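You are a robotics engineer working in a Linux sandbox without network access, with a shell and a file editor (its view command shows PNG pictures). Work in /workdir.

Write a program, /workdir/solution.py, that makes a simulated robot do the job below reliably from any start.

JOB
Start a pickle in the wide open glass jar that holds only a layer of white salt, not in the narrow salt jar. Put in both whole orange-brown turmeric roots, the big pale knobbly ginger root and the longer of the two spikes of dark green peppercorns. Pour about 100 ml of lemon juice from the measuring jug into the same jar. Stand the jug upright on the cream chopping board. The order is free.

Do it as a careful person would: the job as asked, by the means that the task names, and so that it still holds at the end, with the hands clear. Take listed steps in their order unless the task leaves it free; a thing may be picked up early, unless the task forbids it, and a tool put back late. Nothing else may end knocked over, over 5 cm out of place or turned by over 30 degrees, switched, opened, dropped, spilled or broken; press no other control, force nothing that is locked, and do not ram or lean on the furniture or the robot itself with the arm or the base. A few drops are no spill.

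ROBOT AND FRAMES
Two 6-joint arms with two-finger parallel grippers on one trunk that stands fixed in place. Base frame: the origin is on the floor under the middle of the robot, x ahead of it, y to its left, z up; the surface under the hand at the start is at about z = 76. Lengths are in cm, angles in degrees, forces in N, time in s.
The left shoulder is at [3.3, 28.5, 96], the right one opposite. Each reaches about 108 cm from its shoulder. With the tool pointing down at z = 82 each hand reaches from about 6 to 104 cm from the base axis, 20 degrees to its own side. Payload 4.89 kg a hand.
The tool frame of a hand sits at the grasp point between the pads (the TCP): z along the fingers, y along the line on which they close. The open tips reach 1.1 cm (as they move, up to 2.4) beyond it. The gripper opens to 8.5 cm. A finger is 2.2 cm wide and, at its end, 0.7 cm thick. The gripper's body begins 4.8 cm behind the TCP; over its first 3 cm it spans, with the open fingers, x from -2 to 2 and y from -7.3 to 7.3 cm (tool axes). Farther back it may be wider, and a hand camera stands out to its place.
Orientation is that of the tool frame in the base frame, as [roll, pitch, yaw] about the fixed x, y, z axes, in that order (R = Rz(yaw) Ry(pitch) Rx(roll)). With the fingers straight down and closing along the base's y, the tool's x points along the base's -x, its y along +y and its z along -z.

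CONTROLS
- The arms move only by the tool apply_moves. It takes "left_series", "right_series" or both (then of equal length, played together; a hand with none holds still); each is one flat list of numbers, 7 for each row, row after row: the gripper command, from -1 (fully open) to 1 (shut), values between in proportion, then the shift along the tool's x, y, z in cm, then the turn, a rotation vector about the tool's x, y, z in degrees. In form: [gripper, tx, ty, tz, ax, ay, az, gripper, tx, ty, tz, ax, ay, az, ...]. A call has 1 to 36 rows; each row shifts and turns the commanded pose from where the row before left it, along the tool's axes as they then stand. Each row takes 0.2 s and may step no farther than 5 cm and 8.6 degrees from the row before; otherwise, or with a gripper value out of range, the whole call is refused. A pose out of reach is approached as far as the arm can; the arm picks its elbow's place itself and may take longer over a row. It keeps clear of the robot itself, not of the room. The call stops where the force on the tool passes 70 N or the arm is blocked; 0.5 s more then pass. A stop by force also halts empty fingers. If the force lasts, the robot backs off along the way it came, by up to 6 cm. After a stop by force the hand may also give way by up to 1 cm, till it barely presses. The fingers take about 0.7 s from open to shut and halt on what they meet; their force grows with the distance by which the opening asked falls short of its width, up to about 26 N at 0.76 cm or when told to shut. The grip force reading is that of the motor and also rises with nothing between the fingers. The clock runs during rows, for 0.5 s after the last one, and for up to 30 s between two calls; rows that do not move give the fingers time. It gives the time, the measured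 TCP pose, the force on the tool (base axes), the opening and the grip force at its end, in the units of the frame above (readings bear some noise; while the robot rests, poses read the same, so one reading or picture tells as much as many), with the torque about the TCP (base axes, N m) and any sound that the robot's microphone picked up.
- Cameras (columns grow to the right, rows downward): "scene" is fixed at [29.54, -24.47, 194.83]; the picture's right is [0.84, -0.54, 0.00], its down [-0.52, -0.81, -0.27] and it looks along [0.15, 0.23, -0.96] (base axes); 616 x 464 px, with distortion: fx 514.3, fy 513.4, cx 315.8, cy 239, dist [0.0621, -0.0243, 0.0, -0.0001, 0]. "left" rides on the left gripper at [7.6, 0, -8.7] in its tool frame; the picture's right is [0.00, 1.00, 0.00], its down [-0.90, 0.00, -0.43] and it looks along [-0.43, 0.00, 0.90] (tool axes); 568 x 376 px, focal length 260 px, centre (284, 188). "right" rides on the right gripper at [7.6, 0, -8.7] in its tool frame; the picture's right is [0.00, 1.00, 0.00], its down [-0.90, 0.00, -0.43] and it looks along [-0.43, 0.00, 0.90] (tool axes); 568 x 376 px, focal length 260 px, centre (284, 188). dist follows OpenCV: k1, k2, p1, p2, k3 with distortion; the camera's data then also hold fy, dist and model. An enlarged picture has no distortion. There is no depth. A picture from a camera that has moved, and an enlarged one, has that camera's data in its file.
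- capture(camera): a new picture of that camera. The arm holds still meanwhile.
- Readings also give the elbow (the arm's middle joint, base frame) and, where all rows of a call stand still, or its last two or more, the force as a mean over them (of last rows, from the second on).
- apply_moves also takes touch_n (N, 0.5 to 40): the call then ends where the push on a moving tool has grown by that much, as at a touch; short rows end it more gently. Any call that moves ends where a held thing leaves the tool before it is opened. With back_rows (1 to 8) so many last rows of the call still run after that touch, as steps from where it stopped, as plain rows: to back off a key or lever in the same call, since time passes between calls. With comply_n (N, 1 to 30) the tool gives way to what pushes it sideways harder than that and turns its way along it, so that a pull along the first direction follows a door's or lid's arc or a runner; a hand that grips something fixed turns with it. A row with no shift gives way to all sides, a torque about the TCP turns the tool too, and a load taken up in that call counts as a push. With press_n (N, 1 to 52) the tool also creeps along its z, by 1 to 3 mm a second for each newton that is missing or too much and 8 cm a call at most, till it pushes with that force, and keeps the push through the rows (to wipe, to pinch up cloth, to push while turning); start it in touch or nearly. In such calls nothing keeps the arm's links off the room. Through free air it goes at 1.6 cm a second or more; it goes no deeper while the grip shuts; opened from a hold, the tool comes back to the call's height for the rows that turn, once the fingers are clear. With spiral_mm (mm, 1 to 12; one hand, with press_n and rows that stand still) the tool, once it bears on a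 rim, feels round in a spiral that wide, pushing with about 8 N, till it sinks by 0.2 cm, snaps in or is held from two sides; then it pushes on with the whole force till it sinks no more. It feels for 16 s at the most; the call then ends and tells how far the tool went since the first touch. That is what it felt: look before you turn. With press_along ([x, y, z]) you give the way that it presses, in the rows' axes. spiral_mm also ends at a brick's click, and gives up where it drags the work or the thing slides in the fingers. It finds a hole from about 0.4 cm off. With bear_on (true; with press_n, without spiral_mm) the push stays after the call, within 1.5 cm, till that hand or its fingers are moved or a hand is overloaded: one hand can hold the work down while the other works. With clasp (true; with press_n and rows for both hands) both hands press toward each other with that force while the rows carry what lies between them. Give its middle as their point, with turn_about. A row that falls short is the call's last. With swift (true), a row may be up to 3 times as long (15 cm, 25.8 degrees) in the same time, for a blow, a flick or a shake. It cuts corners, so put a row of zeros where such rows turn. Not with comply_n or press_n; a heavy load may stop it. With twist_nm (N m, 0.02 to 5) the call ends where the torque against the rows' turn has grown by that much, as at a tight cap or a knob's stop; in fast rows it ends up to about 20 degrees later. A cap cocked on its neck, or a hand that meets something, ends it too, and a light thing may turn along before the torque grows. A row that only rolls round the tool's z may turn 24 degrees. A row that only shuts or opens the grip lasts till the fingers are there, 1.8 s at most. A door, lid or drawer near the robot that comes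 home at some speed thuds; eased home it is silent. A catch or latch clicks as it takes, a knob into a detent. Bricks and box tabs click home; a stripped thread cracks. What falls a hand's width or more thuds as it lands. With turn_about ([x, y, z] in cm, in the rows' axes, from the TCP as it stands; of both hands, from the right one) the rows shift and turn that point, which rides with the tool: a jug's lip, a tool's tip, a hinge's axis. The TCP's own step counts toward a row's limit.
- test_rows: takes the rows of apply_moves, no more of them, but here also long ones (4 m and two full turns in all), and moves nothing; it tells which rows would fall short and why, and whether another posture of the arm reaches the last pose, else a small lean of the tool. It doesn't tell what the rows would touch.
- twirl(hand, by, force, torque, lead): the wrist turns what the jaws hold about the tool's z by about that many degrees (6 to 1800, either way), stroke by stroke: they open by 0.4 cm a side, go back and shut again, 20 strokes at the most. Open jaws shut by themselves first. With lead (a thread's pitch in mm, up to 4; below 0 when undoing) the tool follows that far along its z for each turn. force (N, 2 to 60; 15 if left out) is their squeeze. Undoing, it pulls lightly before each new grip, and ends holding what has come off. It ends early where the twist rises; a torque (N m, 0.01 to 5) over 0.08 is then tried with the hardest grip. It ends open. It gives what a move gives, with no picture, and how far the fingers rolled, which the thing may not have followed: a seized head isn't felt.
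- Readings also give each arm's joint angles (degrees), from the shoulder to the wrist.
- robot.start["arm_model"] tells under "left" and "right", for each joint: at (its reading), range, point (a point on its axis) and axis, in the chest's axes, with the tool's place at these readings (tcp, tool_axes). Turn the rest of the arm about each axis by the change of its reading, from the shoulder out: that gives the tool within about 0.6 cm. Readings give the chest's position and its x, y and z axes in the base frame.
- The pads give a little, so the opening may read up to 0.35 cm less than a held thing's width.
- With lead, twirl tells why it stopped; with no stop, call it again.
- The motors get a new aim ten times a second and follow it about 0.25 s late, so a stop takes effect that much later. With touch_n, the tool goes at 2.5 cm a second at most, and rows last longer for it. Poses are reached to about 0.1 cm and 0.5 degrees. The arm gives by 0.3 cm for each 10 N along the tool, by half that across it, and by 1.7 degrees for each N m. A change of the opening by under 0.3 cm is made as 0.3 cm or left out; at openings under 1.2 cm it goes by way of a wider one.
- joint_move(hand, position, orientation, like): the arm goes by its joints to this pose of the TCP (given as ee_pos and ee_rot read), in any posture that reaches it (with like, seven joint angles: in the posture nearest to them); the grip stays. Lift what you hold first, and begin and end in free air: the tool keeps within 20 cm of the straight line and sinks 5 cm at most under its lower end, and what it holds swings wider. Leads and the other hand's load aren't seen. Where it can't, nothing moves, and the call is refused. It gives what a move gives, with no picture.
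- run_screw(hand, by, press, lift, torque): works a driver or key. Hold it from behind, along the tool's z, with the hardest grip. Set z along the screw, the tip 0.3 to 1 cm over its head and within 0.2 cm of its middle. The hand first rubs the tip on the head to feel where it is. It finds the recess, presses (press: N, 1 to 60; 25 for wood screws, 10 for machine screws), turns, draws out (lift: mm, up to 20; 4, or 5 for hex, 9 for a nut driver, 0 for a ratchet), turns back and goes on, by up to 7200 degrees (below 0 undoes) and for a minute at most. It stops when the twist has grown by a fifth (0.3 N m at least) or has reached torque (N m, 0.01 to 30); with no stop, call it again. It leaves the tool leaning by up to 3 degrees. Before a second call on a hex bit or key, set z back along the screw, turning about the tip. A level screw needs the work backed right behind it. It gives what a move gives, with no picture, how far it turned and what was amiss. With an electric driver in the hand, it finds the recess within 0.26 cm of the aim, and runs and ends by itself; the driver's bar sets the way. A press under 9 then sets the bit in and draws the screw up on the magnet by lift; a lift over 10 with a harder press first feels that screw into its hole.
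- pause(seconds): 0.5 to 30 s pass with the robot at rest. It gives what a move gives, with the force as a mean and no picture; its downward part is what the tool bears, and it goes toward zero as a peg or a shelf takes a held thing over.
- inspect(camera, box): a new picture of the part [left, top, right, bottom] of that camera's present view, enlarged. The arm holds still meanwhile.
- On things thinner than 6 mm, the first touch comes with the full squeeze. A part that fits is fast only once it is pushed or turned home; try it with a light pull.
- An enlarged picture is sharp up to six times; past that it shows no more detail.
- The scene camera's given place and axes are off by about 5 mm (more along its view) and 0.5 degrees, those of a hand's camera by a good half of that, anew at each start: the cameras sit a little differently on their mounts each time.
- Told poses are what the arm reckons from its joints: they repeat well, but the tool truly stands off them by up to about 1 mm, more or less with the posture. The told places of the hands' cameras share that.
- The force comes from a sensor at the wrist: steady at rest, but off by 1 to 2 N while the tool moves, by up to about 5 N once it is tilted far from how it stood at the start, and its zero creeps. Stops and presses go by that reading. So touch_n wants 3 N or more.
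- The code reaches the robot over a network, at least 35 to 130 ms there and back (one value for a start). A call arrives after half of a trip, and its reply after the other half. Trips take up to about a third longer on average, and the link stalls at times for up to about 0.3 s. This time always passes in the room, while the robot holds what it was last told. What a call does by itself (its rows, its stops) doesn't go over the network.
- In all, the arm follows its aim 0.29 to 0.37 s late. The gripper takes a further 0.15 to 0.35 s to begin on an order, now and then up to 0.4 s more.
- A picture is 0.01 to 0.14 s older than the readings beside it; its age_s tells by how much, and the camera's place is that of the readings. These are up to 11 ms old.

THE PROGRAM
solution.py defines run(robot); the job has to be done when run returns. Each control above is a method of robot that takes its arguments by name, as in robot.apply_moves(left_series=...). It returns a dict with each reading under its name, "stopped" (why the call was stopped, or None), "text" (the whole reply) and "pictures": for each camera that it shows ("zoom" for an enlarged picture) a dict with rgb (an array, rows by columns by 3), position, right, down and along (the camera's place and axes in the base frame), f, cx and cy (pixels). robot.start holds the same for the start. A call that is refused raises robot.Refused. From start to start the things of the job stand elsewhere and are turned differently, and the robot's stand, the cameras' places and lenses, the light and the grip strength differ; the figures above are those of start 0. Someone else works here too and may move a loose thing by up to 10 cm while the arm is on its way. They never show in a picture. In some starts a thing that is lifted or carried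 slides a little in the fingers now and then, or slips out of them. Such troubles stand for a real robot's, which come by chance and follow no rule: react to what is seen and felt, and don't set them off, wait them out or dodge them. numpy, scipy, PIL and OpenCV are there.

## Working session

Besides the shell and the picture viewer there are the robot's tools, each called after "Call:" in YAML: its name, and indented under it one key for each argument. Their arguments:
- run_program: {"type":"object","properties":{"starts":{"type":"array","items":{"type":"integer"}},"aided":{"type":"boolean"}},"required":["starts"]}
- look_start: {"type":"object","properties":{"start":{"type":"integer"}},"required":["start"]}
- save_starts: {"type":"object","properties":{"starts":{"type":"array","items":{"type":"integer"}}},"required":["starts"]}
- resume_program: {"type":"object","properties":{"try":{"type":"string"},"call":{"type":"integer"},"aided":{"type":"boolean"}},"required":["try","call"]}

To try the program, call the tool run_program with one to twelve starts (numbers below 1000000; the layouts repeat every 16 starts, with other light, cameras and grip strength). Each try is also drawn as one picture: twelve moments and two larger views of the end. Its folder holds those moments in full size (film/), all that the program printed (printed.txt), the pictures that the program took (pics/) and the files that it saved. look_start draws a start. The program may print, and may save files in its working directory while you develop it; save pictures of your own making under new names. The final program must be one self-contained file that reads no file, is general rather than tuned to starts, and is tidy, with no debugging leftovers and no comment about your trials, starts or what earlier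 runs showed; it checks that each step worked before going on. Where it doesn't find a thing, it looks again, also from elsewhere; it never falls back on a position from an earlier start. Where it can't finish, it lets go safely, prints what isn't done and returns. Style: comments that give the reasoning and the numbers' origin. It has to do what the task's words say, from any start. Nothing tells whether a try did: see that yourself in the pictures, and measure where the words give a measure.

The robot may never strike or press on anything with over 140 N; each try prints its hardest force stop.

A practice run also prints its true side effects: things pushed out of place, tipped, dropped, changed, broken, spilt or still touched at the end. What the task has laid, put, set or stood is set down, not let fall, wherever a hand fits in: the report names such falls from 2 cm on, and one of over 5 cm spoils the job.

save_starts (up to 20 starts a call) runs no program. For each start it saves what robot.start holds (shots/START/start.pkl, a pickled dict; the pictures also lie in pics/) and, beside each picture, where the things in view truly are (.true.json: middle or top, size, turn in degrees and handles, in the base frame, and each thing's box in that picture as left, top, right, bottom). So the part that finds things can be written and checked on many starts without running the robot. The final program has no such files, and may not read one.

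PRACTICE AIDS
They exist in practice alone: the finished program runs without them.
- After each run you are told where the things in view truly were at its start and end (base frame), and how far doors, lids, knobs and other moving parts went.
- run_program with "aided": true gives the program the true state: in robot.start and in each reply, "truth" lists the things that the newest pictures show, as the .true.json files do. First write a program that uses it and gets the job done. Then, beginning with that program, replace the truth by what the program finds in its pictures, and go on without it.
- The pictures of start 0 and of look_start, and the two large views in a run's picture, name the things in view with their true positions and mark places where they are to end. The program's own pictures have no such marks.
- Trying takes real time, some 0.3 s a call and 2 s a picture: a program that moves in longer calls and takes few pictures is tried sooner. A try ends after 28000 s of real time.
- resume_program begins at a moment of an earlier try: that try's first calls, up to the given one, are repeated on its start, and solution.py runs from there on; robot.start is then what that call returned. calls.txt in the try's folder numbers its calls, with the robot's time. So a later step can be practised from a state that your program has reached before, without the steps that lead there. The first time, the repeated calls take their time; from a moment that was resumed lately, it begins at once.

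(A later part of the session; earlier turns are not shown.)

```bash
cd /workdir; cat dev/p7_job.py
```

```text
# ------------------------------------------------------------------- finding the things

WORK_CENTRE, WORK_HALF = np.array([62.0, -10.0]), 45.0      # what the two hands reach
LOOKOUTS = [(42, 5), (65, 18), (85, 8), (88, -18), (64, -10), (66, -38), (42, -28)]
MOVED = 12.0        # someone may shift a thing by 10 cm; it is looked for this far round


def around(centre, top):
    ring = centre[:2] + 9 * heading(np.arange(0, 360, 30))
    return np.concatenate([at_height(ring, TABLE), at_height(ring, top)])


class Cell:
    """What is known about the table, and the ways of getting about and looking at it."""

    def __init__(self, robot):
        self.arms = Arms(robot)
        self.hand = None            # the one that is not parked
        self.load = None            # what it holds
        self.hold = None            # how it holds the jug, if that is its load
        self.board = self.jar = self.jug = None
        self.bystanders = []
        self.salt_jars = []         # beside the root or spike that was seen last
        self.hints = {}             # kind -> places where such a thing was last seen

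    def obstacles(self, jar=True, jug=True):
        found = list(self.bystanders)
        if jar and self.jar is not None:
            found.append((*self.jar, JAR_RADIUS, JAR_RIM))
        if jug and self.jug is not None and self.hold is None:
            for along, radius in ((0.4, JUG_LIP - 0.4), (2 - JUG_HANDLE, 2.0)):
                x, y, top = self.jug.at([along, 0, JUG_RIM])
                found.append((x, y, radius, top))
        return found

    def route(self, hand, start, goal, load=None):
        juice = self.hold is not None
        # A root that slipped out over the jug could not be fished out again.
        return find_route(hand, start, goal, load.with_hand() if load else hand_points(OPEN),
                          self.obstacles(), juice, self.jug.foot if load and not juice else None)

    def can_visit(self, hand, pose):
        """Whether an empty hand gets to a pose, and from there back to where it is parked."""
        return self.route(hand, self.arms.pose[hand], pose) and self.route(hand, pose, PARKED[hand])

    def travel(self, hand, goal):
        if self.hand != hand:
            self.park()
        self.hand = hand
        if alike(self.arms.pose[hand], goal, 0.2, 0.7):
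            return
        route = self.route(hand, self.arms.pose[hand], goal, self.load)
        if route is None:
            raise Trouble(f"there is no free way for the {hand} arm")
        if not self.arms.follow(hand, route, gently=self.hold is not None):
            raise Trouble(f"the {hand} hand stopped on its way: {self.arms.reading['stopped']}")

    def park(self):
        if self.hand:
            self.travel(self.hand, PARKED[self.hand])
        self.hand = None

    def look_poses(self, hand, point, distance):
        poses = [look_pose(hand, point, yaw, distance) for yaw in range(-180, 180, 20)]
        return [pose for pose in poses if slack(hand, pose) > 3
                and room(hand, pose[None], hand_points(OPEN), self.obstacles()).min() > 2]

    def hover_over(self, place, z, distance):
        """Bring an empty hand over a point, the one at work if it reaches well; or say no."""
        options = [(np.hypot(*pose[3:5]) + 0.05 * abs(wrap(pose[5] - self.arms.pose[hand][5]))
                    + 12 * (hand != self.hand) + 0.1 * apart(place, SHOULDER[hand]), hand, pose)
                   for hand in HANDS
                   for pose in self.look_poses(hand, at_height(place[:2], z), distance)]
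        for _, hand, pose in sorted(options, key=lambda option: option[0]):
            if self.can_visit(hand, pose):
                self.arms.opening[hand] = OPEN
                self.travel(hand, pose)
                return True
        return False

    def behind_glass(self, view, solid):
        """Whether a thing is seen in or through a jar or the jug, where colours mislead."""
        sight = np.linspace(at_height(solid.centre, solid.floor), view.position, 200)
        return any(np.any((apart(sight, [x, y]) < radius) & (sight[:, 2] < top))
                   for x, y, radius, top in self.obstacles())

    def solids(self, view, kind, centre, half):
        return [solid for solid in find_solids(view, kind, centre, half, self.board)
                if not self.behind_glass(view, solid)]

    def guesses(self, view, kind, centre, half):
        """Places where a view from afar suggests a thing of a kind."""
        if kind == "board":
            return [board.centre for board in [find_board(view, centre, half)] if board]
        if kind == "jar":
            # Roots may hide the salt. The rim is too fine for the scene camera.
            ring, share = find_jar(view, centre, half) if half < WORK_HALF else (None, 0)
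            rims = [ring[:2]] if share > FAINT_RIM else []
            return find_salt(view, centre, half, self.board) + rims
        if kind == "jug":
            return find_juice(view, centre, half)
        places = [solid.centre for solid in self.solids(view, kind, centre, half)]
        if kind == "spike" and half == WORK_HALF:   # too thin for the scene camera to be sure
            places.append(self.board.centre)
        return places

    def leads(self, kind):
        """Where to look: where it was last seen, where a new scene picture suggests it, and
        where a hand's camera does from high over each part of the table."""
        while self.hints.get(kind):
            yield self.hints[kind].pop(0)
        self.park()
        yield from self.guesses(self.arms.scene(), kind, WORK_CENTRE, WORK_HALF)
        for place in np.array(LOOKOUTS, float):
            if self.hover_over(place, TABLE, 32):
                yield from self.guesses(self.arms.look(self.hand), kind, place, 22)

    def search(self, kind):
        """Follow the leads till a close look confirms one."""
        # The looks are from as near as shows the whole thing and its surroundings.
        glass = {"jar": (JAR_RIM, JAR_LOOK), "jug": (TABLE + JUG_RIM, 14)}
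        z, distance = glass.get(kind, (TABLE, 20))
        for place in self.leads(kind):
            for _ in range(3):
                found = self.hover_over(place, z, distance) and self.sight(kind, place)
                if not found:
                    break
                thing, seen_at = found
                if kind not in glass or apart(seen_at, place) < 3:
                    return thing
                place = seen_at     # glass is measured well only from straight above
        raise Trouble(f"the {kind} is nowhere in sight")

    def sight(self, kind, place):
        """From where the hand is: the thing near a place and where it is, or None."""
        hand = self.hand
        if kind == "jar":
            for box in (around(place, JAR_RIM), None):
                self.jar_view = self.arms.look(hand, self.load, box)
                ring, share = find_jar(self.jar_view, place, MOVED)
                # What lies this far to the side is looked at again from above.
                if share > PLAIN_RIM or (share > FAINT_RIM and apart(ring, place) > 3):
                    return ring, ring[:2]
        elif kind == "jug":
            for box in (around(place, TABLE + JUG_RIM), None):
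                view = self.arms.look(hand, None, box)
                for floor in (TABLE, BOARD_TOP):
                    jug = find_jug(view, place, MOVED, floor)
                    if jug and self.board.covers(jug.foot[:2]) == (floor == BOARD_TOP):
                        return jug, jug.foot[:2]
        else:
            view = self.arms.look(hand, self.load)
            board = find_board(view, place if kind == "board" else self.board.centre, MOVED)
            if kind == "board":
                return board and (board, board.centre)
            self.board = board or self.board
            for solid in self.solids(view, kind, place, MOVED + 2):
                self.salt_jars = find_salt_jars(view, solid.centre, self.board)
                return solid, solid.centre
        return None

    def align_camera(self, hand):
        """Two looks at the jar, with the wrist turned as far between them as it can be."""
        def turn(a, b):
            return abs(wrap(a[5] - b[5]))

        poses = self.look_poses(hand, at_height(self.jar, JAR_RIM), JAR_LOOK)
        pairs = [pair for pair in product(poses, poses) if turn(*pair) > 110]
        now, looks = self.arms.pose[hand], []
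        for pose in min(pairs, default=(), key=lambda pair: turn(now, pair[0]) - 2 * turn(*pair)):
            self.travel(hand, pose)
            found = self.sight("jar", self.jar)
            if found:
                looks.append((axes_of(self.arms.pose[hand]), self.jar_view.position, found[0]))
                self.jar = found[1]
        shift = camera_error(looks) if len(looks) == 2 else None
        DBG(self,'align',hand,shift,[l[2] for l in looks])
        if shift is not None and np.linalg.norm(shift) < 1.5:    # else the jar moved in between
            self.arms.camera_shift[hand] = shift
            self.jar = self.jar + (looks[1][0] @ shift)[:2]

    def survey(self):
        """Find the board, the jar and the jug, and take hints of the rest."""
        for hand in HANDS:
            self.hand = hand
            self.park()
        view = self.arms.scene()
        self.bystanders = find_pickle_jars(view, WORK_CENTRE, WORK_HALF)
        self.board = find_board(view, WORK_CENTRE, WORK_HALF) or self.search("board")
        for kind, last in (("jar", self.jar), ("jug", self.jug and self.jug.foot[:2])):
            self.hints[kind] = [] if last is None else [last]
            self.hints[kind] += self.guesses(view, kind, WORK_CENTRE, WORK_HALF)
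        self.jar = self.search("jar")[:2]
        for hand in sorted(HANDS, key=lambda hand: hand != self.hand):
            if hand not in self.arms.camera_shift:
                self.align_camera(hand)
        self.jug = self.search("jug")
        for kind in THICKNESS:
            seen = self.guesses(view, kind, WORK_CENTRE, WORK_HALF)
            self.hints[kind] = seen + [place for place in self.hints.get(kind, [])
                                       if all(apart(place, other) > 8 for other in seen)]
        DBG(self,'survey',self.jar,self.jug.foot,juice_volume(self.jug.level),self.board,self.hints)


# ----------------------------------------------------------------------------- the job

# A jug that slides in the fingers tips up to 2.5 degrees farther, which is worth 27 ml. Juice
# cannot be taken back, so the first pour aims that much under 110 ml and is then topped up.
FIRST_ML = 83.0
ENOUGH_ML = 90.0    # a top-up of less than 10 ml would be no more than a dribble


class Job(Cell):
    """The steps. Each raises Trouble if a check fails, and may be begun again after recover."""

    def __init__(self, robot):
        super().__init__(robot)
        self.surveyed = False
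        self.taken_from = None      # the pick or the standing jug, to undo it by
        self.full = None            # millilitres in the jug before any were poured
        self.poured = 0.0
        self.has_poured = False

    # ---- roots and spike

    def put_in(self, kind):
        self.take(kind)
        try:
            self.lower_into_jar(kind)
        except Trouble:
            self.hints[kind].insert(0, self.taken_from.grasp[:2] if self.holding() else
                                    self.arms.pose[self.hand][:2])
            raise

    def holding(self):
        return self.load is not None and self.arms.gap(self.hand) > 0.4

    def choose_pick(self, solid, looks):
        """One of the best pinches; of the poorer ones only if something is in their way."""
        ways, obstacles = pinches(solid), self.obstacles() + self.salt_jars
        for some in (ways[:400], ways[400:3000:3]):
            for pick in plan_picks(solid, some, self.arms.pose, obstacles, looks)[:40]:
                way = plan_lowering(pick.hand, pick.load, self.jar, self.obstacles(jar=False))
                if way and self.can_visit(pick.hand, pick.hover) and self.route(
                        pick.hand, pick.hover, jar_look(pick.hand, self.jar, way[3]), pick.load):
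                    return pick
        raise Trouble(f"no hand can take the {solid.kind} to the jar")

    def take(self, kind):
        arms, solid = self.arms, self.search(kind)
        self.hints[kind].insert(0, solid.centre)
        for looks in range(5):      # plan anew after each look, till the hand is where it starts
            pick = self.choose_pick(solid, max(looks, 1))
            if alike(arms.pose[pick.hand], pick.hover, 2.5, 25):
                break
            arms.opening[pick.hand] = OPEN
            self.travel(pick.hand, pick.hover)
            found = self.sight(kind, solid.centre)
            if found:
                self.hints[kind].pop(0)
            solid = found[0] if found else self.search(kind)
            self.hints[kind].insert(0, solid.centre)
        else:
            raise Trouble(f"the {kind} is not where it was after each look")
        hand = pick.hand
        DBG(self,'pick',kind,hand,pick.grasp,pick.load.width)
        arms.opening[hand] = pick.opening
        arms.line(hand, pick.hover)
        arms.line(hand, pick.grasp, 0.5, touch=5)
        if arms.pose[hand][2] > pick.grasp[2] + 0.5:
            raise Trouble(f"the fingers met something above the {kind}")
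        arms.set_fingers(hand, 0)
        self.load, self.taken_from = pick.load, pick
        self.load.width = arms.gap(hand)
        DBG(self,'gripped',arms.gap(hand))
        # A poor grip shows within the first 2 cm, from where the thing has no far to fall.
        for pose in (raised(pick.grasp, 1.5), pick.hover):
            if not arms.line(hand, pose, 1.5) or not self.holding():
                raise Trouble(f"the {kind} did not come up with the hand")
        DBG(self,'lifted',arms.gap(hand))
        if kind != "turmeric" and abs(arms.gap(hand) - self.load.width) > 0.5:
            raise Trouble(f"the {kind} turned in the fingers")
        self.load.width = arms.gap(hand)
        self.hints[kind].pop(0)

    def see_jar_again(self):
        """True if the jar is where it was thought to be; either way that is now known."""
        found = self.sight("jar", self.jar)
        if not found:
            raise Trouble("the jar is not in sight")
        before, self.jar = self.jar, found[1]
        return apart(before, self.jar) < 2.0

    def lower_into_jar(self, kind):
        arms, hand, load = self.arms, self.hand, self.load
        for _ in range(3):
            way = plan_lowering(hand, load, self.jar, self.obstacles(jar=False))
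            if way is None:
                raise Trouble(f"the {hand} hand does not reach into the jar")
            look = jar_look(hand, self.jar, way[3])
            self.travel(hand, look)
            if self.see_jar_again():
                break
        else:
            raise Trouble("the jar is not where it was after each look")
        before = self.jar_view
        over, low = lowering_poses(load, self.jar, *way[1:])
        DBG(self,'lower',*way)
        self.travel(hand, over)
        # A touch near the end is the fingers on the rim or the thing on the others: it is in.
        arms.line(hand, low, 0.5, touch=4)
        DBG(self,'low',arms.gap(hand),arms.pose[hand][2]-low[2])
        inside = arms.pose[hand][2] < low[2] + 1.5
        if inside and self.holding():
            arms.set_fingers(hand, arms.gap(hand) + LET_GO)
            self.load = None
        arms.line(hand, over)
        if self.holding():
            raise Trouble(f"the {kind} met the jar's rim")
        self.load = None
        arms.set_fingers(hand, OPEN)
        self.travel(hand, look)
        self.see_jar_again()
        DBG(self,'new area',newly_in_jar(before, self.jar_view, kind, self.jar))
        if newly_in_jar(before, self.jar_view, kind, self.jar) < SOLID_SIZE[kind][0] / 4:
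            raise Trouble(f"the {kind} does not show in the jar")

    # ---- the jug

    def jug_gets(self, hand, hold, start, goal):
        carried = jug_load(hold).with_hand()
        return find_route(hand, start, goal, carried, self.obstacles(jug=False), upright=True)

    def choose_stand(self, hand, hold, start):
        """The best (cost, standing jug) on the board to which there is a way, or None."""
        for cost, stand in plan_stands(hand, hold, self.board, self.obstacles(jug=False))[:12]:
            if self.jug_gets(hand, hold, start, board_peek(stand, hold)):
                return cost, stand
        return None

    def choose_pour(self, hand, hold, start):
        """The best (cost, heading of the spout) to which there is a way, or None. It costs
        extra if the jug would have to change hands to get to the board afterwards."""
        last_tilt = max(pour_tilts(self.full, WANTED_ML)) + 6
        pours = plan_pours(hand, hold, self.jar, last_tilt, self.obstacles(False, False))
        options = []
        for cost, spout in pours[:5]:
            peek = jar_peek(self.jar, spout, hold)
            if self.jug_gets(hand, hold, start, peek):
                onward = self.choose_stand(hand, hold, peek)
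                options.append((cost + min(onward[0] if onward else 30, 30), spout))
        return min(options, default=None)

    def choose_hold(self, purpose):
        """The hand and hold that suit a purpose best: choose_pour or choose_stand."""
        options = []
        for hand, hold in product(HANDS, holds(self.jug)):
            grasp = hand_on(self.jug, hold)
            poses = np.linspace(grasp, raised(grasp, ABOVE_HOLD), 3)
            spare = slack(hand, *poses)
            free = room(hand, poses, hand_points(JUG_OPENING), self.obstacles(jug=False)).min()
            way = spare > 1 and free > 0.8 and purpose(hand, hold, raised(grasp, 3))
            if way:
                options.append((max(20 - spare, 0) + 5 * max(4 - free, 0) + way[0], hand, hold))
        if not options:
            raise Trouble("no hand can take the jug where it has to go")
        return min(options, key=lambda option: option[0])[1:]

    def find_standing_jug(self):
        """Measure the jug from above, and with that how much has been poured. Just set down,
        it may rock and its juice swing, so two looks in a row have to agree."""
        earlier = None
        for _ in range(6):
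            self.hints["jug"] = [self.jug.foot[:2]]
            self.jug = self.search("jug")
            DBG(self,'  jug',self.jug.foot,bearing(self.jug.axes[:,0]),juice_volume(self.jug.level))
            if (earlier and apart(earlier.foot, self.jug.foot) < 0.2
                    and abs(earlier.level - self.jug.level) < 0.1):
                break
            earlier = self.jug
        else:
            raise Trouble("the jug does not come to rest")
        left = juice_volume((earlier.level + self.jug.level) / 2)
        if not self.has_poured:
            self.full = left
        self.poured = self.full - left
        DBG(self,'jug',left,self.poured)

    def take_jug(self, purpose):
        arms = self.arms
        hand, hold = self.choose_hold(purpose)
        arms.opening[hand] = JUG_OPENING
        self.travel(hand, raised(hand_on(self.jug, hold), ABOVE_HOLD))
        seen = measure_jug(arms.look(hand), self.jug)
        DBG(self,'approach',hand,hold[5],seen and (seen.foot-self.jug.foot,wrap(bearing(seen.axes[:,0])-bearing(self.jug.axes[:,0])),juice_volume(seen.level)))
        if seen is None or apart(seen.foot, self.jug.foot) > 1.5:
            raise Trouble("the jug is not where it was")
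        self.jug.foot[:2] = seen.foot[:2]
        grasp = hand_on(self.jug, hold)
        arms.line(hand, raised(grasp, ABOVE_HOLD))
        if not arms.line(hand, grasp, 0.5, touch=5):
            raise Trouble("the fingers met the jug's rim or handle")
        arms.set_fingers(hand, 0)
        self.check_clamp(JUG_GAP, 0.2)
        self.load, self.hold, self.taken_from = jug_load(hold), hold, self.jug
        arms.follow(hand, [grasp, raised(grasp, 3)], gently=True)
        self.check_clamp(JUG_GAP, 0.2)
        self.load.width = arms.gap(hand)

    def check_clamp(self, gap, tolerance):
        DBG(self,'clamp',self.arms.gap(self.hand),INHAND(self))
        if abs(self.arms.gap(self.hand) - gap) > tolerance:
            raise Trouble("the fingers are not flat on the jug's handle and wall")

    def bring_over_jar(self):
        """Returns the heading of the spout."""
        for _ in range(3):
            way = self.choose_pour(self.hand, self.hold, self.arms.pose[self.hand])
            if way is None:
                break
            self.travel(self.hand, jar_peek(self.jar, way[1], self.hold))
            if self.see_jar_again():
                self.travel(self.hand, pour_pose(self.jar, way[1], self.hold, 0))
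                return way[1]
        raise Trouble("the jug cannot be brought over the jar")

    def tip(self, spout, tilts):
        poses = [pour_pose(self.jar, spout, self.hold, tilt) for tilt in tilts]
        return self.arms.play(self.hand, np.array([self.arms.pose[self.hand], *poses]))

    def pour_once(self, spout):
        """The flowing part is one call, so that a stall of the link cannot prolong it."""
        amount = min(WANTED_ML - self.poured, FIRST_ML)
        tilts = pour_tilts(self.full - self.poured, amount)
        done = self.tip(spout, np.linspace(0, tilts[0], 17)[1:])
        if done:
            self.has_poured = True
            done = self.tip(spout, tilts)
        DBG(self,'poured',spout,self.full-self.poured,amount,tilts[0],INHAND(self))
        axis = jug_in(self.arms.pose[self.hand], self.hold).axes[:, 2]
        tilt = np.degrees(np.arctan2(np.hypot(*axis[:2]), axis[2]))
        if not (self.tip(spout, np.linspace(tilt, 0, 21)[1:]) and done):
            raise Trouble("the arm was stopped while it poured")

    def pour(self):
        for _ in range(4):
            self.find_standing_jug()
            if self.poured >= ENOUGH_ML:
                return
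            self.take_jug(self.choose_pour)
            spout = self.bring_over_jar()
            # A slide of 1 cm toward the handle's bend, where the jug could pivot, narrows the
            # gap by this much; it is then set down and taken anew.
            self.check_clamp(self.load.width, 0.06)
            self.pour_once(spout)
            # If this hand does not reach the board, the other one takes over from the table.
            self.set_jug_down(self.bring_over_board() or self.taken_from)
        raise Trouble(f"only {self.poured:.0f} ml have run out")

    def bring_over_board(self):
        """Returns the jug as it is to stand there, or None if this hand does not reach."""
        for _ in range(3):
            way = self.choose_stand(self.hand, self.hold, self.arms.pose[self.hand])
            if way is None:
                break
            self.travel(self.hand, board_peek(way[1], self.hold))
            found = self.sight("board", self.board.centre)
            self.board = found[0] if found else self.board
            DBG(self,'board',found,way[1].foot,INHAND(self))
            if self.board.covers(way[1].foot[:2], -5.5):
                return way[1]
        return None

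    def set_jug_down(self, stand):
        """Lower it till it bears on something, which must be at the height expected."""
        arms, hand = self.arms, self.hand
        pose = hand_on(stand, self.hold)
        self.travel(hand, raised(pose, 3))
        touched = not arms.line(hand, raised(pose, -1), 0.15, touch=4)
        DBG(self,'set',touched,arms.pose[hand][2]-pose[2],arms.reading[hand+'_force'],INHAND(self))
        if not touched or not -0.5 < arms.pose[hand][2] - pose[2] < 2.5:
            arms.line(hand, raised(pose, 3), 0.5)
            raise Trouble("the jug did not touch down where it should")
        RELEASE(self)
        # The fingers open bit by bit, so that the jug settles between the pads.
        for opening in (JUG_GAP + 0.35, JUG_GAP + 0.8, JUG_OPENING):
            arms.set_fingers(hand, opening)
        self.load = self.hold = None
        self.jug = stand
        arms.line(hand, raised(pose, ABOVE_HOLD), 1.0)
        WATCH(self)

    def jug_is_on_board(self):
        self.find_standing_jug()
        self.board = find_board(self.arms.look(self.hand), self.board.centre, MOVED) or self.board
        return self.board.covers(self.jug.foot[:2], -4.0)       # the radius of its foot

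    def stand_jug(self):
        if self.jug_is_on_board():
            return
        self.take_jug(self.choose_stand)
        stand = self.bring_over_board()
        if stand is None:
            raise Trouble("the jug cannot be brought over the board")
        self.set_jug_down(stand)
        if not self.jug_is_on_board():
            raise Trouble("the jug does not stand wholly on the board")

    # ---- when a step fails

    def recover(self):
        """Put back what is still held, and draw the hand up into free air."""
        arms, hand = self.arms, self.hand
        if hand is None:
            return
        if self.holding() and self.hold is not None:
            self.set_jug_down(self.taken_from)
        elif self.holding():
            if apart(arms.pose[hand], self.taken_from.grasp) > 1:
                self.travel(hand, self.taken_from.hover)
            arms.line(hand, raised(self.taken_from.grasp, 0.1), 0.5, touch=4)
        self.load = self.hold = None
        if arms.opening[hand] == 0:
            arms.set_fingers(hand, arms.gap(hand) + 2.5)
        low = to_base(arms.pose[hand], hand_points(OPEN))[:, 2].min()
        arms.line(hand, raised(arms.pose[hand], np.clip(JAR_RIM + 1 - low, 0, 9)))

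    def attempt(self, step, *arguments):
        """Try a step a few times; after a failure, let go and look over the table again."""
        for _ in range(3):
            try:
                if not self.surveyed:
                    self.recover()
                    self.survey()
                    self.surveyed = True
                step(*arguments)
                return True
            except (Trouble, self.arms.robot.Refused) as trouble:
                print(f"Trouble: {trouble}.")
                self.surveyed = False
        return False

    def withdraw(self):
        """Let go of whatever is held and park; False if that did not work."""
        try:
            self.recover()
            self.park()
        except (Trouble, self.arms.robot.Refused) as trouble:
            print(f"Trouble: {trouble}.")
            return False
        return True


def run(robot):
    job = Job(robot)
    # The solids go in first, so that they splash nothing; the big ginger last, so that each
    # of the others can be seen to have arrived.
    steps = [("the first turmeric root into the jar", job.put_in, "turmeric"),
             ("the second turmeric root into the jar", job.put_in, "turmeric"),
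             ("the long pepper spike into the jar", job.put_in, "spike"),
             ("the ginger root into the jar", job.put_in, "ginger"),
             ("100 ml of juice into the jar", job.pour),
             ("the jug onto the board", job.stand_jug)]
    for _ in range(2):      # what failed may work later: the jug may have been in its way
        steps = [step for step in steps if not job.attempt(*step[1:])]
    undone = [step[0] for step in steps] + ([] if job.withdraw() else ["the hands clear"])
    print("Not done: " + "; ".join(undone) + "." if undone else
          f"Done; {job.poured:.0f} ml of juice were poured.")
```

```bash
cd /workdir; cat dev/p5_plan.py
```

```text
# ---------------------------------------------------------------------------- planning

JAR_LOOK = 13.0     # from the rim: as near as shows the whole jar


def look_pose(hand, point, yaw, distance):
    """The tool pointing at a point from a distance: the camera then has it over the fingers."""
    poses = leaning_out(hand, make_pose(point, point[2], yaw))
    poses[:, :3] -= distance * axes_of(poses)[:, :, 2]
    return first_in_reach(hand, poses)


def jar_look(hand, jar, yaw):
    return look_pose(hand, at_height(jar, JAR_RIM), yaw, JAR_LOOK)


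# Leaning, the hand reaches nearer or farther: along the thing, or a little across it, which
# lifts one fingertip by a sixth of the gap.
PICK_LEANS = np.array([(0, 0), (20, 0), (-25, 0), (0, 10), (0, -10)])


def pinches(solid):
    """Ways to pinch a lying thing from above, as (cost, place, yaw, lean, width), best first.

    The pads should meet it opposite each other, across its body: pressed between thin tips
    it pops out. Its width should change little just beside them. Long things are taken by
    an end, so that they can hang. The open fingers should not come down on a neighbour.
    """
    pad, beside, overhang, found = 22, 4, 6, []          # in strips of 1 mm
    for yaw in range(-180, 180, 10):
        frame = heading(np.array([yaw, yaw + 90]))
        ahead, across = ((solid.points - solid.centre) @ frame.T).T
        others = (solid.neighbours - solid.centre) @ frame.T
        strip = np.round((ahead - ahead.min()) * 10).astype(int) + beside + overhang
        sides = np.full((4, strip.max() + beside + 1), -9.0)
        for row, (sign, part) in enumerate(product((1, -1), (slice(None), solid.thick))):
            np.maximum.at(sides[row], strip[part], sign * across[part])
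        for first in range(beside, sides.shape[1] - pad - beside + 1, 2):
            under = sides[:, first:first + pad]
            left, body_left, right, body_right = under.max(1)
            width, body = left + right, body_left + body_right
            if width > 6 or body < 0:
                continue
            tail = (first - beside - overhang) / 10
            middle = ahead.min() + tail + pad / 20
            a, b = (np.flatnonzero(side > side.max() - 0.12) for side in under[::2])
            skew = max(a[0] - b[-1], b[0] - a[-1], 0) / 10 / width
            wider = sides[::2, first - beside:first + pad + beside].max(1).sum() - width
            cost = 3 * skew + 2 * wider + 0.6 * body + 1.8 * min(width - body, 1.2)
            if solid.kind == "turmeric":
                # Beside its shoot, not across it: the shoot's tip is too thin to hold by.
                cost += 1.3 * (width + abs(middle)) + 3 * max(width - 2.0, 0)
            else:
                # What sticks out behind the pads could catch on them as the thing is let go.
                cost += 0.6 * abs(tail - (1.0 if solid.kind == "spike" else 0.0))
                cost += 0.7 * max(np.ptp(across) - 2.0, 0)
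            place = [middle, (left - right) / 2]
            cost += 10 * np.any(np.all(np.abs(others - place) < [1.5, width / 2 + 3.2], axis=1))
            for lean in PICK_LEANS:
                # Leant, only the pads' rear corners are low enough; they slip off a tapering end.
                on_end = max(-np.sign(lean[0]) * middle, 0) if solid.kind == "turmeric" else 0
                found.append((cost + np.abs(lean) @ [0.02, 0.06] + 2 * on_end,
                              solid.centre + place @ frame, yaw, lean @ frame, width))
    return sorted(found, key=lambda pinch: pinch[0])


@dataclass
class Load:
    """What a hand holds: its points in the tool frame and the width between the pads."""
    points: np.ndarray
    width: float

    def with_hand(self, opened=0.0):
        return np.concatenate([hand_points(self.width + opened), self.points])


LET_GO = 1.6    # opening added to drop a thing; more would keep the knuckles out of the jar


def lowerings(load):
    """Ways to lower a load into the jar, as (cost, lean, TCP from the rim's middle at yaw 0).

    The ginger and the spike are as long as the mouth is wide, so the hand leans back till
    they hang. Only the fingers fit in; they go as deep as 0.8 cm of room to the glass allows.
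    """
    shifts = np.array(list(product(np.arange(-6, 2.1, 0.4), np.arange(-3, 3.1, 0.4))))
    found = []
    for lean in (0, 15, 30, 45, 60, 70):
        pose = make_pose((0, 0), 0, 0, (-lean, 0))
        thing, hand = to_base(pose, load.points), to_base(pose, hand_points(load.width + LET_GO))
        play = JAR_MOUTH - apart(thing, -shifts[:, None]).max(1)
        radius = apart(hand, -shifts[:, None])
        over_glass = (radius > JAR_MOUTH - 0.8) & (radius < JAR_RADIUS + 1.0)
        height = np.where(over_glass, 0.8 - hand[:, 2], -np.inf).max(1)
        height = np.maximum(height, TABLE + 5 - JAR_RIM - thing[:, 2].min())   # over the rest
        cost = 3 * np.maximum(1.9 - play, 0) + 0.3 * (height + thing[:, 2].min()) + 0.005 * lean
        best = np.argmin(cost)
        if play[best] > 0.5:
            found.append((cost[best], lean, np.append(shifts[best], height[best])))
    return sorted(found, key=lambda way: way[0])


def lowering_poses(load, jar, lean, offset, yaw):
    """The pose with the load 3 cm over the rim, and the one at which it is let go."""
    place = jar + offset[:2] @ heading(np.array([yaw, yaw + 90]))
    low = make_pose(place, JAR_RIM + offset[2], yaw, -lean * heading(yaw))
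    return raised(low, JAR_RIM + 3 - to_base(low, load.with_hand())[:, 2].min()), low


def plan_lowering(hand, load, jar, obstacles):
    """The best (cost, lean, offset, yaw) that the arm reaches with room to spare, or None."""
    found = []
    for (cost, lean, offset), yaw in product(lowerings(load), range(-180, 180, 15)):
        poses = np.array([jar_look(hand, jar, yaw), *lowering_poses(load, jar, lean, offset, yaw)])
        spare = slack(hand, *poses)
        if spare > 2 and room(hand, poses, load.with_hand(), obstacles).min() > 2.5:
            found.append((cost + 0.06 * max(20 - spare, 0), lean, offset, yaw))
    return min(found, key=lambda way: way[0], default=None)


@dataclass
class Pick:
    hand: str
    hover: np.ndarray
    grasp: np.ndarray
    opening: float
    load: Load


def plan_picks(solid, ways, poses_now, obstacles, looks):
    """Picks by some pinches that are within reach and free, the best first. A thing looks a bit
    different from each side, so staying near where a hand is counts more with each look."""
    outline = cv2.convexHull(solid.points.astype(np.float32))[:, 0]
    body = np.concatenate([at_height(outline, solid.floor + share * THICKNESS[solid.kind])
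                           for share in (0.2, 0.8)])
    found = []
    for (cost, place, yaw, lean, width), hand in product(ways, HANDS):
        opening = min(max(width + 3.0, 4.5), 8.5)
        grasp = make_pose(place, 0, yaw, lean)
        grasp[:3] -= (fingertip(width) - 0.6) * at_height(axes_of(grasp)[:2, 2], 0.0)
        grasp[2] = solid.floor + 0.1 - to_base(grasp, hand_points(min(width, 3.0)))[:, 2].min()
        hover = look_pose(hand, grasp[:3], yaw, 9.0)
        spare = slack(hand, hover, grasp)
        if spare < 1:
            continue
        free = room(hand, np.linspace(hover, grasp, 4), hand_points(opening), obstacles).min()
        now = poses_now[hand]
        cost += (0.03 * max(15 - spare, 0) + 0.4 * max(3.5 - free, 0)
                 + looks * min(0.05 * apart(now, hover) + 0.01 * abs(wrap(now[5] - yaw)), 0.5))
        if free > 0.8:
            load = Load(to_tool(grasp, body), width)
            found.append((cost, Pick(hand, hover, grasp, opening, load)))
    return [pick for _, pick in sorted(found, key=lambda entry: entry[0])]


JUG_GAP, JUG_OPENING = 3.95, 6.5
ABOVE_HOLD = 7.0        # from there the open fingers are 2.5 cm over the rim
LIP = np.array([JUG_LIP, 0, JUG_RIM])


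def holds(jug):
    """Poses of the hand in the jug's own frame, with the camera on either side.

    Pinched across its handle, the full jug would pivot between the pads. So the hand comes
    from above and clamps the handle's back and the wall behind it, which are 4 cm apart. It
    goes deep, to have pad to spare if the jug slides, but keeps its tips out of the juice.
    The fingers lean with the cone-shaped wall, or the jug would sag by that angle.
    """
    height = max(9.1, jug.level + fingertip(JUG_GAP) + 0.3)
    return [make_pose((-6.25, 0), height, yaw, lean=(3.5, 0)) for yaw in (90, -90)]


def hand_on(jug, hold):
    return pose_from(jug.at(hold[:3]), jug.axes @ axes_of(hold))


def jug_in(pose, hold):
    axes = axes_of(pose) @ axes_of(hold).T
    return Jug(pose[:3] - axes @ hold[:3], axes)


def jug_load(hold):
    rings = [radius * OUTWARD[::6] + z * UP
             for radius, z in ((4.1, 0), (4.35, 4), (4.6, 8), (JUG_RADIUS, JUG_RIM))]
    return Load(to_tool(hold, np.concatenate([*rings, [LIP, [-JUG_HANDLE, 0, 2]]])), JUG_GAP)


def contents(tilt, head):
    """The millilitres in the tilted jug when their surface stands head cm over the lip."""
    level = np.arange(JUG_FLOOR, JUG_RIM, 0.05)[:, None] + 0.025
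    radius, angle = juice_radius(level), np.radians(tilt)
    shore = JUG_LIP + ((level - JUG_RIM) * np.cos(angle) - head) / np.sin(angle)
    wet = np.arccos(np.clip(shore / radius, -1, 1))
    return np.sum(radius ** 2 * (wet - np.sin(2 * wet) / 2), axis=0) * 0.05


def poured_by(tilts, millilitres):
    """What runs out in rows of 0.2 s at some tilts. The spout is a V-notch weir; its
    constant, in ml/s at a head of 1 cm, was gauged against the jug's own marks."""
    heads, left = np.arange(0, 4, 0.1), millilitres
    for tilt in tilts:
        left -= 0.2 * 22.0 * np.interp(left, contents(tilt, heads), heads) ** 2.5
    return millilitres - left


def pour_tilts(millilitres, amount):
    """Tilts, row by row, that pour an amount: from 5 degrees before the juice reaches the
    lip, on to a peak and back.

    The jug sits in the fingers to about a degree, which is worth 11 ml if the flow is left
    to die down. A small amount is therefore a brief dip, in which it is worth half of that.
    """
    steep = np.arange(89.0, 5.0, -1.0)
    dry = np.interp(millilitres, contents(steep, 0.0), steep) - 5
    rows = round(amount / 8)

    def profile(peak):
        return [*np.linspace(dry, peak, 4 + rows), *[peak] * rows,
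                *np.linspace(peak, dry, 4 + rows // 3)]

    peaks = dry + np.arange(5, 35, 1.0)
    yields = [poured_by(profile(peak), millilitres) for peak in peaks]
    return profile(np.interp(amount, yields, peaks))


def pour_pose(jar, spout, hold, tilt):
    """The jug tilted with its lip over the jar's middle, since a thin stream curls 2 cm back
    and a full one leaps as far ahead. The heights keep its belly 1.5 cm over the rim."""
    above = np.interp(tilt, [0, 20, 35, 45, 55, 65, 80], [14, 13, 8, 5.6, 4.2, 3.2, 2.4])
    axes = jug_axes(spout, tilt)
    return hand_on(Jug(at_height(jar, JAR_RIM + above) - axes @ LIP, axes), hold)


def peek_pose(pose, place):
    """The pose shifted so that the camera looks down on a place, past the jug."""
    return make_pose(place[:2] + 6 * heading(pose[5]), pose[2] + 1, pose[5], pose[3:5])


def jar_peek(jar, spout, hold):
    return peek_pose(pour_pose(jar, spout, hold, 0), jar)


def board_peek(stand, hold):
    pose = raised(hand_on(stand, hold), ABOVE_HOLD)
    return peek_pose(pose, pose)


def plan_pours(hand, hold, jar, last_tilt, obstacles):
    """Headings of the spout from which the whole pour is in reach, as (cost, heading)."""
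    found = []
    for spout in range(-180, 180, 10):
        poses = [pour_pose(jar, spout, hold, tilt) for tilt in np.linspace(0, last_tilt, 9)]
        poses = np.array([jar_peek(jar, spout, hold), *poses])
        joints = solve_arm(hand, poses)[0]
        spare = joint_slack(joints).min()
        if spare > 2 and np.abs(np.diff(joints, axis=0)).max() < 60:
            free = room(hand, poses, jug_load(hold).with_hand(), obstacles).min()
            if free > 2.5:
                found.append((max(25 - spare, 0) + 3 * max(6 - free, 0), spout))
    return sorted(found)


def plan_stands(hand, hold, board, obstacles):
    """Places for the jug on the board's centre line, as (cost, jug), the best first.

    The board's far end has a slot and a red spike on it, so the jug keeps to the middle.
    Let go, it may rock and turn; within 90 cm of the shoulder its handle stays in reach.
    """
    outward = heading(board.yaw) * np.sign(heading(board.yaw) @ board.centre)
    carried, found = jug_load(hold).with_hand(JUG_OPENING - JUG_GAP), []
    for shift, spout in product((-3, -4.5, -6, -7.5), range(-180, 180, 15)):
        jug = Jug(at_height(board.centre + shift * outward, BOARD_TOP), jug_axes(spout))
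        pose = hand_on(jug, hold)
        poses = np.array([pose, raised(pose, ABOVE_HOLD), board_peek(jug, hold)])
        spare = slack(hand, *poses)
        if spare > 1 and room(hand, poses, carried, obstacles).min() > 2:
            too_far = max(apart(jug.foot, SHOULDER[hand]) - 90, 0)
            found.append((max(20 - spare, 0) - 2 * (shift + 3) + 3 * too_far, jug))
    return sorted(found, key=lambda stand: stand[0])
```

```bash
cd /workdir; cat dev/p1_head.py; cat dev/p3_vis.py; cat dev/droptest5.py
```

```text
"""Start a pickle: roots and pepper spike into the wide jar, 100 ml of juice after them,
then the jug onto the chopping board.

Lengths are in cm, angles in degrees. One arm works while the other is parked. The scene
camera tells roughly where things are; the working hand's camera measures each of them
again just before it is touched, since it may have been moved in the meantime.
"""
from dataclasses import dataclass
from itertools import product

import cv2
import numpy as np
from scipy.optimize import least_squares
from scipy.spatial.transform import Rotation

# ------------------------------------------------------------------ sizes of the things
# Measured on side views of the things. Heights count from a thing's own foot.

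TABLE = 76.0
BOARD_TOP = TABLE + 0.8
BOARD_SIZE = (27.4, 14.7)
JAR_RADIUS, JAR_MOUTH, JAR_RIM = 6.05, 5.05, TABLE + 15.2   # outside, inside the neck, top
JUG_FLOOR, JUG_RIM, JUG_RADIUS = 0.3, 11.5, 4.8
JUG_LIP, JUG_HANDLE = 5.6, 8.2      # from the axis to the spout's tip and the handle's back
THICKNESS = {"turmeric": 1.7, "spike": 1.2, "ginger": 2.9}

WANTED_ML = 100.0


class Trouble(Exception):
    """A step did not work; the text says what was seen or felt."""


# ------------------------------------------------------------------------------ seeing

YELLOW, RED, LIGHT = 0, 1, 2


class View:
    """A picture as three tints: log G/B (yellow), log R/G (red) and log G (light).

    The tints count from white. The cloth's red checks serve as the reference, which takes
    out the light and the camera's colour cast: they are 0.42 redder than white, 0.04 less
    yellow and 0.65 darker. What is out of sight or behind the fingers reads NaN.
    """

    def __init__(self, picture, hidden=()):
        self.camera = picture
        self.position = np.asarray(picture["position"], float)
        self.rgb = picture["rgb"].astype(np.float32)
        red, green, blue = cv2.split(np.log(cv2.GaussianBlur(self.rgb, (0, 0), 0.7) + 4))
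        self.tints = np.dstack([green - blue, red - green, green])
        pinkness = red - 2 * green + blue
        checks = (pinkness > 0.27) & (pinkness < 0.8) & (green > 3.2)
        if checks.mean() > 0.01:
            self.tints -= np.median(self.tints[checks], axis=0) - np.float32([-0.04, 0.42, -0.65])
        blind = np.zeros(green.shape, np.uint8)
        for points in hidden:
            cv2.fillConvexPoly(blind, cv2.convexHull(self.pixels(points).astype(np.int32)), 1)
        self.tints[blind > 0] = np.nan

    def pixels(self, points):
        camera, offset = self.camera, points - self.position
        depth = np.maximum(offset @ camera["along"], 0.5)
        x, y = offset @ camera["right"] / depth, offset @ camera["down"] / depth
        if camera.get("dist") is not None:
            k1, k2, p1, p2, k3 = camera["dist"]
            r2 = np.minimum(x * x + y * y, 1.5)
            k = 1 + r2 * (k1 + r2 * (k2 + r2 * k3))
            x, y = (x * k + 2 * p1 * x * y + p2 * (r2 + 2 * x * x),
                    y * k + 2 * p2 * x * y + p1 * (r2 + 2 * y * y))
        return np.stack([camera["f"] * x + camera["cx"],
                         camera.get("fy", camera["f"]) * y + camera["cy"]], -1)

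    def sample(self, points):
        """The tints at a two-dimensional array of points."""
        where = (self.pixels(points) - 0.5).astype(np.float32)
        return cv2.remap(self.tints, where, None, cv2.INTER_LINEAR, borderValue=(np.nan,) * 3)

    def slide(self, xy, z_from, z_to):
        """Where the line of sight through a point passes another height."""
        eye = self.position
        return eye[:2] + (xy - eye[:2]) * (eye[2] - z_to) / (eye[2] - z_from)


class Chart:
    """A view redrawn as seen from straight above, true to scale at one height."""

    def __init__(self, view, z, centre, half, cell):
        steps = np.arange(-half, half + cell / 2, cell)
        self.xy = np.stack(np.meshgrid(steps, steps, indexing="ij"), -1) + centre[:2]
        self.cell = cell
        self.yellow, self.red, self.light = cv2.split(view.sample(at_height(self.xy, z)))
        self.seen = np.isfinite(self.light)
        self.checks = (self.red - self.yellow > 0.27) & (self.red - self.yellow < 0.8)

    def disc(self, diameter):
        size = 2 * max(round(diameter / self.cell / 2), 1) + 1
        return cv2.getStructuringElement(cv2.MORPH_ELLIPSE, (size, size))

    def morph(self, mask, operation, diameter):
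        return cv2.morphologyEx(mask.astype(np.uint8), operation, self.disc(diameter)) > 0

    def dip(self, values, width):
        """How far values lie under their surroundings, in patches up to a width."""
        values = np.where(self.seen, values, np.float32(-9))
        return cv2.morphologyEx(values, cv2.MORPH_BLACKHAT, self.disc(width)) * self.seen

    def blobs(self, mask, smallest, largest):
        """The connected patches of a mask whose area in cm^2 lies in a range."""
        count, labels, stats, _ = cv2.connectedComponentsWithStats(mask.astype(np.uint8))
        return [labels == i for i in range(1, count)
                if smallest < stats[i, cv2.CC_STAT_AREA] * self.cell ** 2 < largest]

    def halo(self, blob, width):
        return self.morph(blob, cv2.MORPH_DILATE, 2 * width) & ~blob


def correlate(values, kernel):
    return cv2.filter2D(np.float32(values), -1, kernel, borderType=cv2.BORDER_CONSTANT)


@dataclass
class Board:
    centre: np.ndarray
    yaw: float

    def covers(self, xy, margin=0.0):
        local = (xy - self.centre) @ heading(np.array([self.yaw, self.yaw + 90])).T
        return np.all(np.abs(local) < np.array(BOARD_SIZE) / 2 + margin, axis=-1)


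@dataclass
class Solid:
    """A root or the spike, lying: its area as seen from above and what it lies on."""
    kind: str
    points: np.ndarray
    thick: np.ndarray       # which of the points belong to the body, not to a thin shoot
    floor: float
    neighbours: np.ndarray  # points of the roots close by

    @property
    def centre(self):
        return self.points.mean(0)


def find_board(view, centre, half):
    """Match a pale rectangle with cloth round it. Hidden parts count neither way, and what
    they leave open is settled in favour of the place given."""
    chart = Chart(view, BOARD_TOP, centre, half + 17, 0.25)
    pale = (chart.red < 0.1) & (chart.red > -0.2) & (chart.light > -0.8) & (chart.yellow < 0.36)
    pale &= (chart.yellow > 0.07) | chart.morph(pale, cv2.MORPH_OPEN, 6.0)
    vote = pale.astype(np.float32) - chart.checks
    steps = np.arange(-17, 17.1, chart.cell)
    grid = np.stack(np.meshgrid(steps, steps, indexing="ij"), -1)

    def match(yaw):
        board = Board(np.zeros(2), yaw)
        inside, out_to = board.covers(grid), board.covers(grid, 1.5)
        score = correlate(vote, (2.0 * inside - out_to) / inside.sum())
        score -= 0.02 * apart(chart.xy, centre) / half
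        return score.max(), yaw, np.argmax(score)

    rough = max(map(match, range(0, 180, 6)))[1]
    score, yaw, index = max(map(match, range(rough - 4, rough + 5)))
    return Board(chart.xy.reshape(-1, 2)[index], yaw) if score > 0.4 else None


# Area in cm^2 and length in cm. The short spike is 4 cm long, the wanted one 9 cm.
SOLID_SIZE = {"turmeric": (3.5, 14, 3.5, 7.5), "spike": (3.5, 17, 6.3, 12),
              "ginger": (22, 58, 8.5, 14)}


def coloured(chart, kind, on_board):
    """Where a chart has the colour of a kind. The board is as yellow as ginger, but greener."""
    yellow, red, light = chart.yellow, chart.red, chart.light
    if kind == "turmeric":
        mask = (yellow > 0.33) & (red > 0.17)
    elif kind == "spike":
        mask = (chart.dip(light - yellow, 2.6) > 0.5) & (red < 0.14) & (yellow > 0.08)
    else:
        mask = (yellow > 0.11) & (yellow < 0.45) & (red < 0.2) & (~on_board | (red > 0.06))
    # Nothing is as yellow as a lemon, but its shaded edge passes for any of the three.
    mask &= ~chart.morph(chart.morph(yellow > 1.0, cv2.MORPH_OPEN, 2.0), cv2.MORPH_DILATE, 3.0)
    return chart.morph(chart.morph(mask, cv2.MORPH_CLOSE, 0.4), cv2.MORPH_OPEN, 0.4)


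def find_solids(view, kind, centre, half, board):
    """The things of a kind that lie on the cloth or the board, nearest to centre first."""
    height = TABLE + THICKNESS[kind] / 2
    chart = Chart(view, height, centre, half + 6, 0.08 if half < 30 else 0.2)
    on_board = board.covers(view.slide(chart.xy, height, BOARD_TOP), 0.3)
    mask = coloured(chart, kind, on_board)
    roots = coloured(chart, "turmeric", on_board) | coloured(chart, "ginger", on_board)
    roots = chart.morph(roots, cv2.MORPH_OPEN, 0.8)
    smallest, largest, shortest, longest = SOLID_SIZE[kind]
    if half > 20:       # from afar, thin ends blur into the cloth
        smallest, shortest = 0.6 * smallest, 0.75 * shortest
    found = []
    for blob in chart.blobs(mask, smallest, largest):
        points = chart.xy[blob]
        length = 2 * cv2.minEnclosingCircle(points.astype(np.float32))[1]
        # Pickles, slices in dishes and the floor have like colours, but no cloth round them.
        around = chart.halo(blob, 2.0)
        on_table = np.mean((chart.checks | on_board)[around]) > 0.3
        if shortest < length < longest and on_table and chart.seen[chart.halo(blob, 0.3)].all():
            floor = BOARD_TOP if np.mean(on_board[blob]) > 0.4 else TABLE
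            thick = chart.morph(blob, cv2.MORPH_OPEN, 0.65 * THICKNESS[kind])[blob]
            neighbours = chart.xy[roots & chart.halo(chart.morph(blob, cv2.MORPH_DILATE, 0.6), 3.5)]
            points = view.slide(points, height, height + floor - TABLE)
            found.append(Solid(kind, points, thick, floor, neighbours[::4]))
    return sorted(found, key=lambda solid: apart(solid.centre, centre))


def newly_in_jar(before, after, kind, jar):
    """The area in cm^2 on the jar's floor that has taken on a kind's colour."""
    old, new = (Chart(view, TABLE + 2.5, jar, 9, 0.08) for view in (before, after))
    arrived = coloured(new, kind, np.False_) & ~coloured(old, kind, np.False_)
    if kind == "turmeric":      # behind the glass of the neck it is pale, but yellower than salt
        arrived |= new.morph(new.yellow - old.yellow > 0.2, cv2.MORPH_OPEN, 0.3)
    return np.sum(arrived & (apart(new.xy, jar) < JAR_RADIUS + 0.5)) * new.cell ** 2


def find_juice(view, centre, half):
    """Rough places of the jug, from the pale yellow disc in it (lemons are far yellower)."""
    chart = Chart(view, TABLE + 5, centre, half + 6, 0.25)
    mask = (chart.yellow > 0.3) & (chart.yellow < 0.65) & (chart.red < 0.15) & (chart.light > -0.6)
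    blobs = chart.blobs(chart.morph(mask, cv2.MORPH_OPEN, 3.0), 20, 110)
    return [chart.xy[blob].mean(0) for blob in sorted(blobs, key=np.sum, reverse=True)]


def find_salt(view, centre, half, board):
    """Rough places of jars with salt, the widest white patch first."""
    chart = Chart(view, TABLE + 1, centre, half + 6, 0.25)
    white = (np.abs(chart.red) < 0.09) & (np.abs(chart.yellow) < 0.08) & (chart.light > -0.6)
    white &= ~board.covers(chart.xy, 1.0)
    solid = chart.morph(chart.morph(white, cv2.MORPH_CLOSE, 0.6), cv2.MORPH_OPEN, 4.0)
    blobs = [blob for blob in chart.blobs(solid, 20, 120)
             if np.mean(chart.checks[chart.halo(blob, 3.0)]) > 0.15]
    return [chart.xy[blob].mean(0) for blob in sorted(blobs, key=np.sum, reverse=True)]


def find_salt_jars(view, centre, board):
    """Those close to a place, as cylinders to keep off. Salt is grainy, a white lid is not."""
    return [(*place, 5.0, TABLE + 12.5) for place in find_salt(view, centre, 12, board)
            if np.nanstd(Chart(view, TABLE + 1, place, 1.5, 0.08).light) > 0.1]


def find_pickle_jars(view, centre, half):
    """Tall bystanders, by their orange lid or yellow filling, as cylinders to keep off."""
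    chart = Chart(view, TABLE + 11, centre, half + 10, 0.25)
    mask = chart.morph(chart.morph(chart.yellow > 0.7, cv2.MORPH_CLOSE, 1.0), cv2.MORPH_OPEN, 3.0)
    cylinders = []
    for blob in chart.blobs(mask, 25, 400):
        middle, radius = cv2.minEnclosingCircle(chart.xy[blob].astype(np.float32))
        cylinders.append((*middle, radius + 1.0, TABLE + (21 if radius > 5.5 else 15)))
    return cylinders

import sys,glob,json,cv2,numpy as np,os,pickle
sys.path.insert(0,'/workdir/dev'); import final_036 as S
def load(f):
    c=json.load(open(f[:-3]+'json')); c={k:(np.array(v) if isinstance(v,list) else v) for k,v in c.items()}
    c['rgb']=cv2.imread(f)[...,::-1].copy(); return c
def pairs(d):
    fs=sorted(glob.glob(d+'/pics/*_zoom.png')); cs=[json.load(open(f[:-3]+'json')) for f in fs]
    for i in range(len(fs)-1):
        a,b=cs[i],cs[i+1]; na,nb=[int(os.path.basename(f)[:3]) for f in fs[i:i+2]]
        if np.linalg.norm(np.subtract(a['position'],b['position']))<0.4 and 7<=nb-na<=13 and np.dot(a['right'],b['right'])>0.999:
            va,vb=S.View(load(fs[i])),S.View(load(fs[i+1])); p=np.array(b['position']); al=np.array(b['along'])
            ring,share=S.find_jar(vb,(p+al*(S.JAR_RIM-p[2])/al[2])[:2],6)
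            if share>=S.FAINT_RIM: yield nb,va,vb,ring[:2]
def score(va,vb,kind,jar,dy=0.2,dr=0.08,dl=0.25):
    old,new=(S.Chart(v,S.TABLE+2.5,jar,9,0.08) for v in (va,vb))
    if kind=='turmeric': m=(new.yellow-old.yellow>dy)&(new.red-old.red>dr)
    else: m=S.coloured(new,kind,np.False_)&(old.light-new.light>dl)
    return np.sum(new.morph(m,cv2.MORPH_OPEN,0.3)&(S.apart(new.xy,jar)<S.JAR_RADIUS+0.5))*0.0064
if __name__=='__main__':
  for d in sys.argv[1:]:
    print(d[5:],' | '.join('%d t%.1f/%.1f s%.1f g%.1f'%(n,score(a,b,'turmeric',j),score(a,b,'turmeric',j,0.15,0.12),score(a,b,'spike',j),score(a,b,'ginger',j)) for n,a,b,j in list(pairs(d))[:5]))
```

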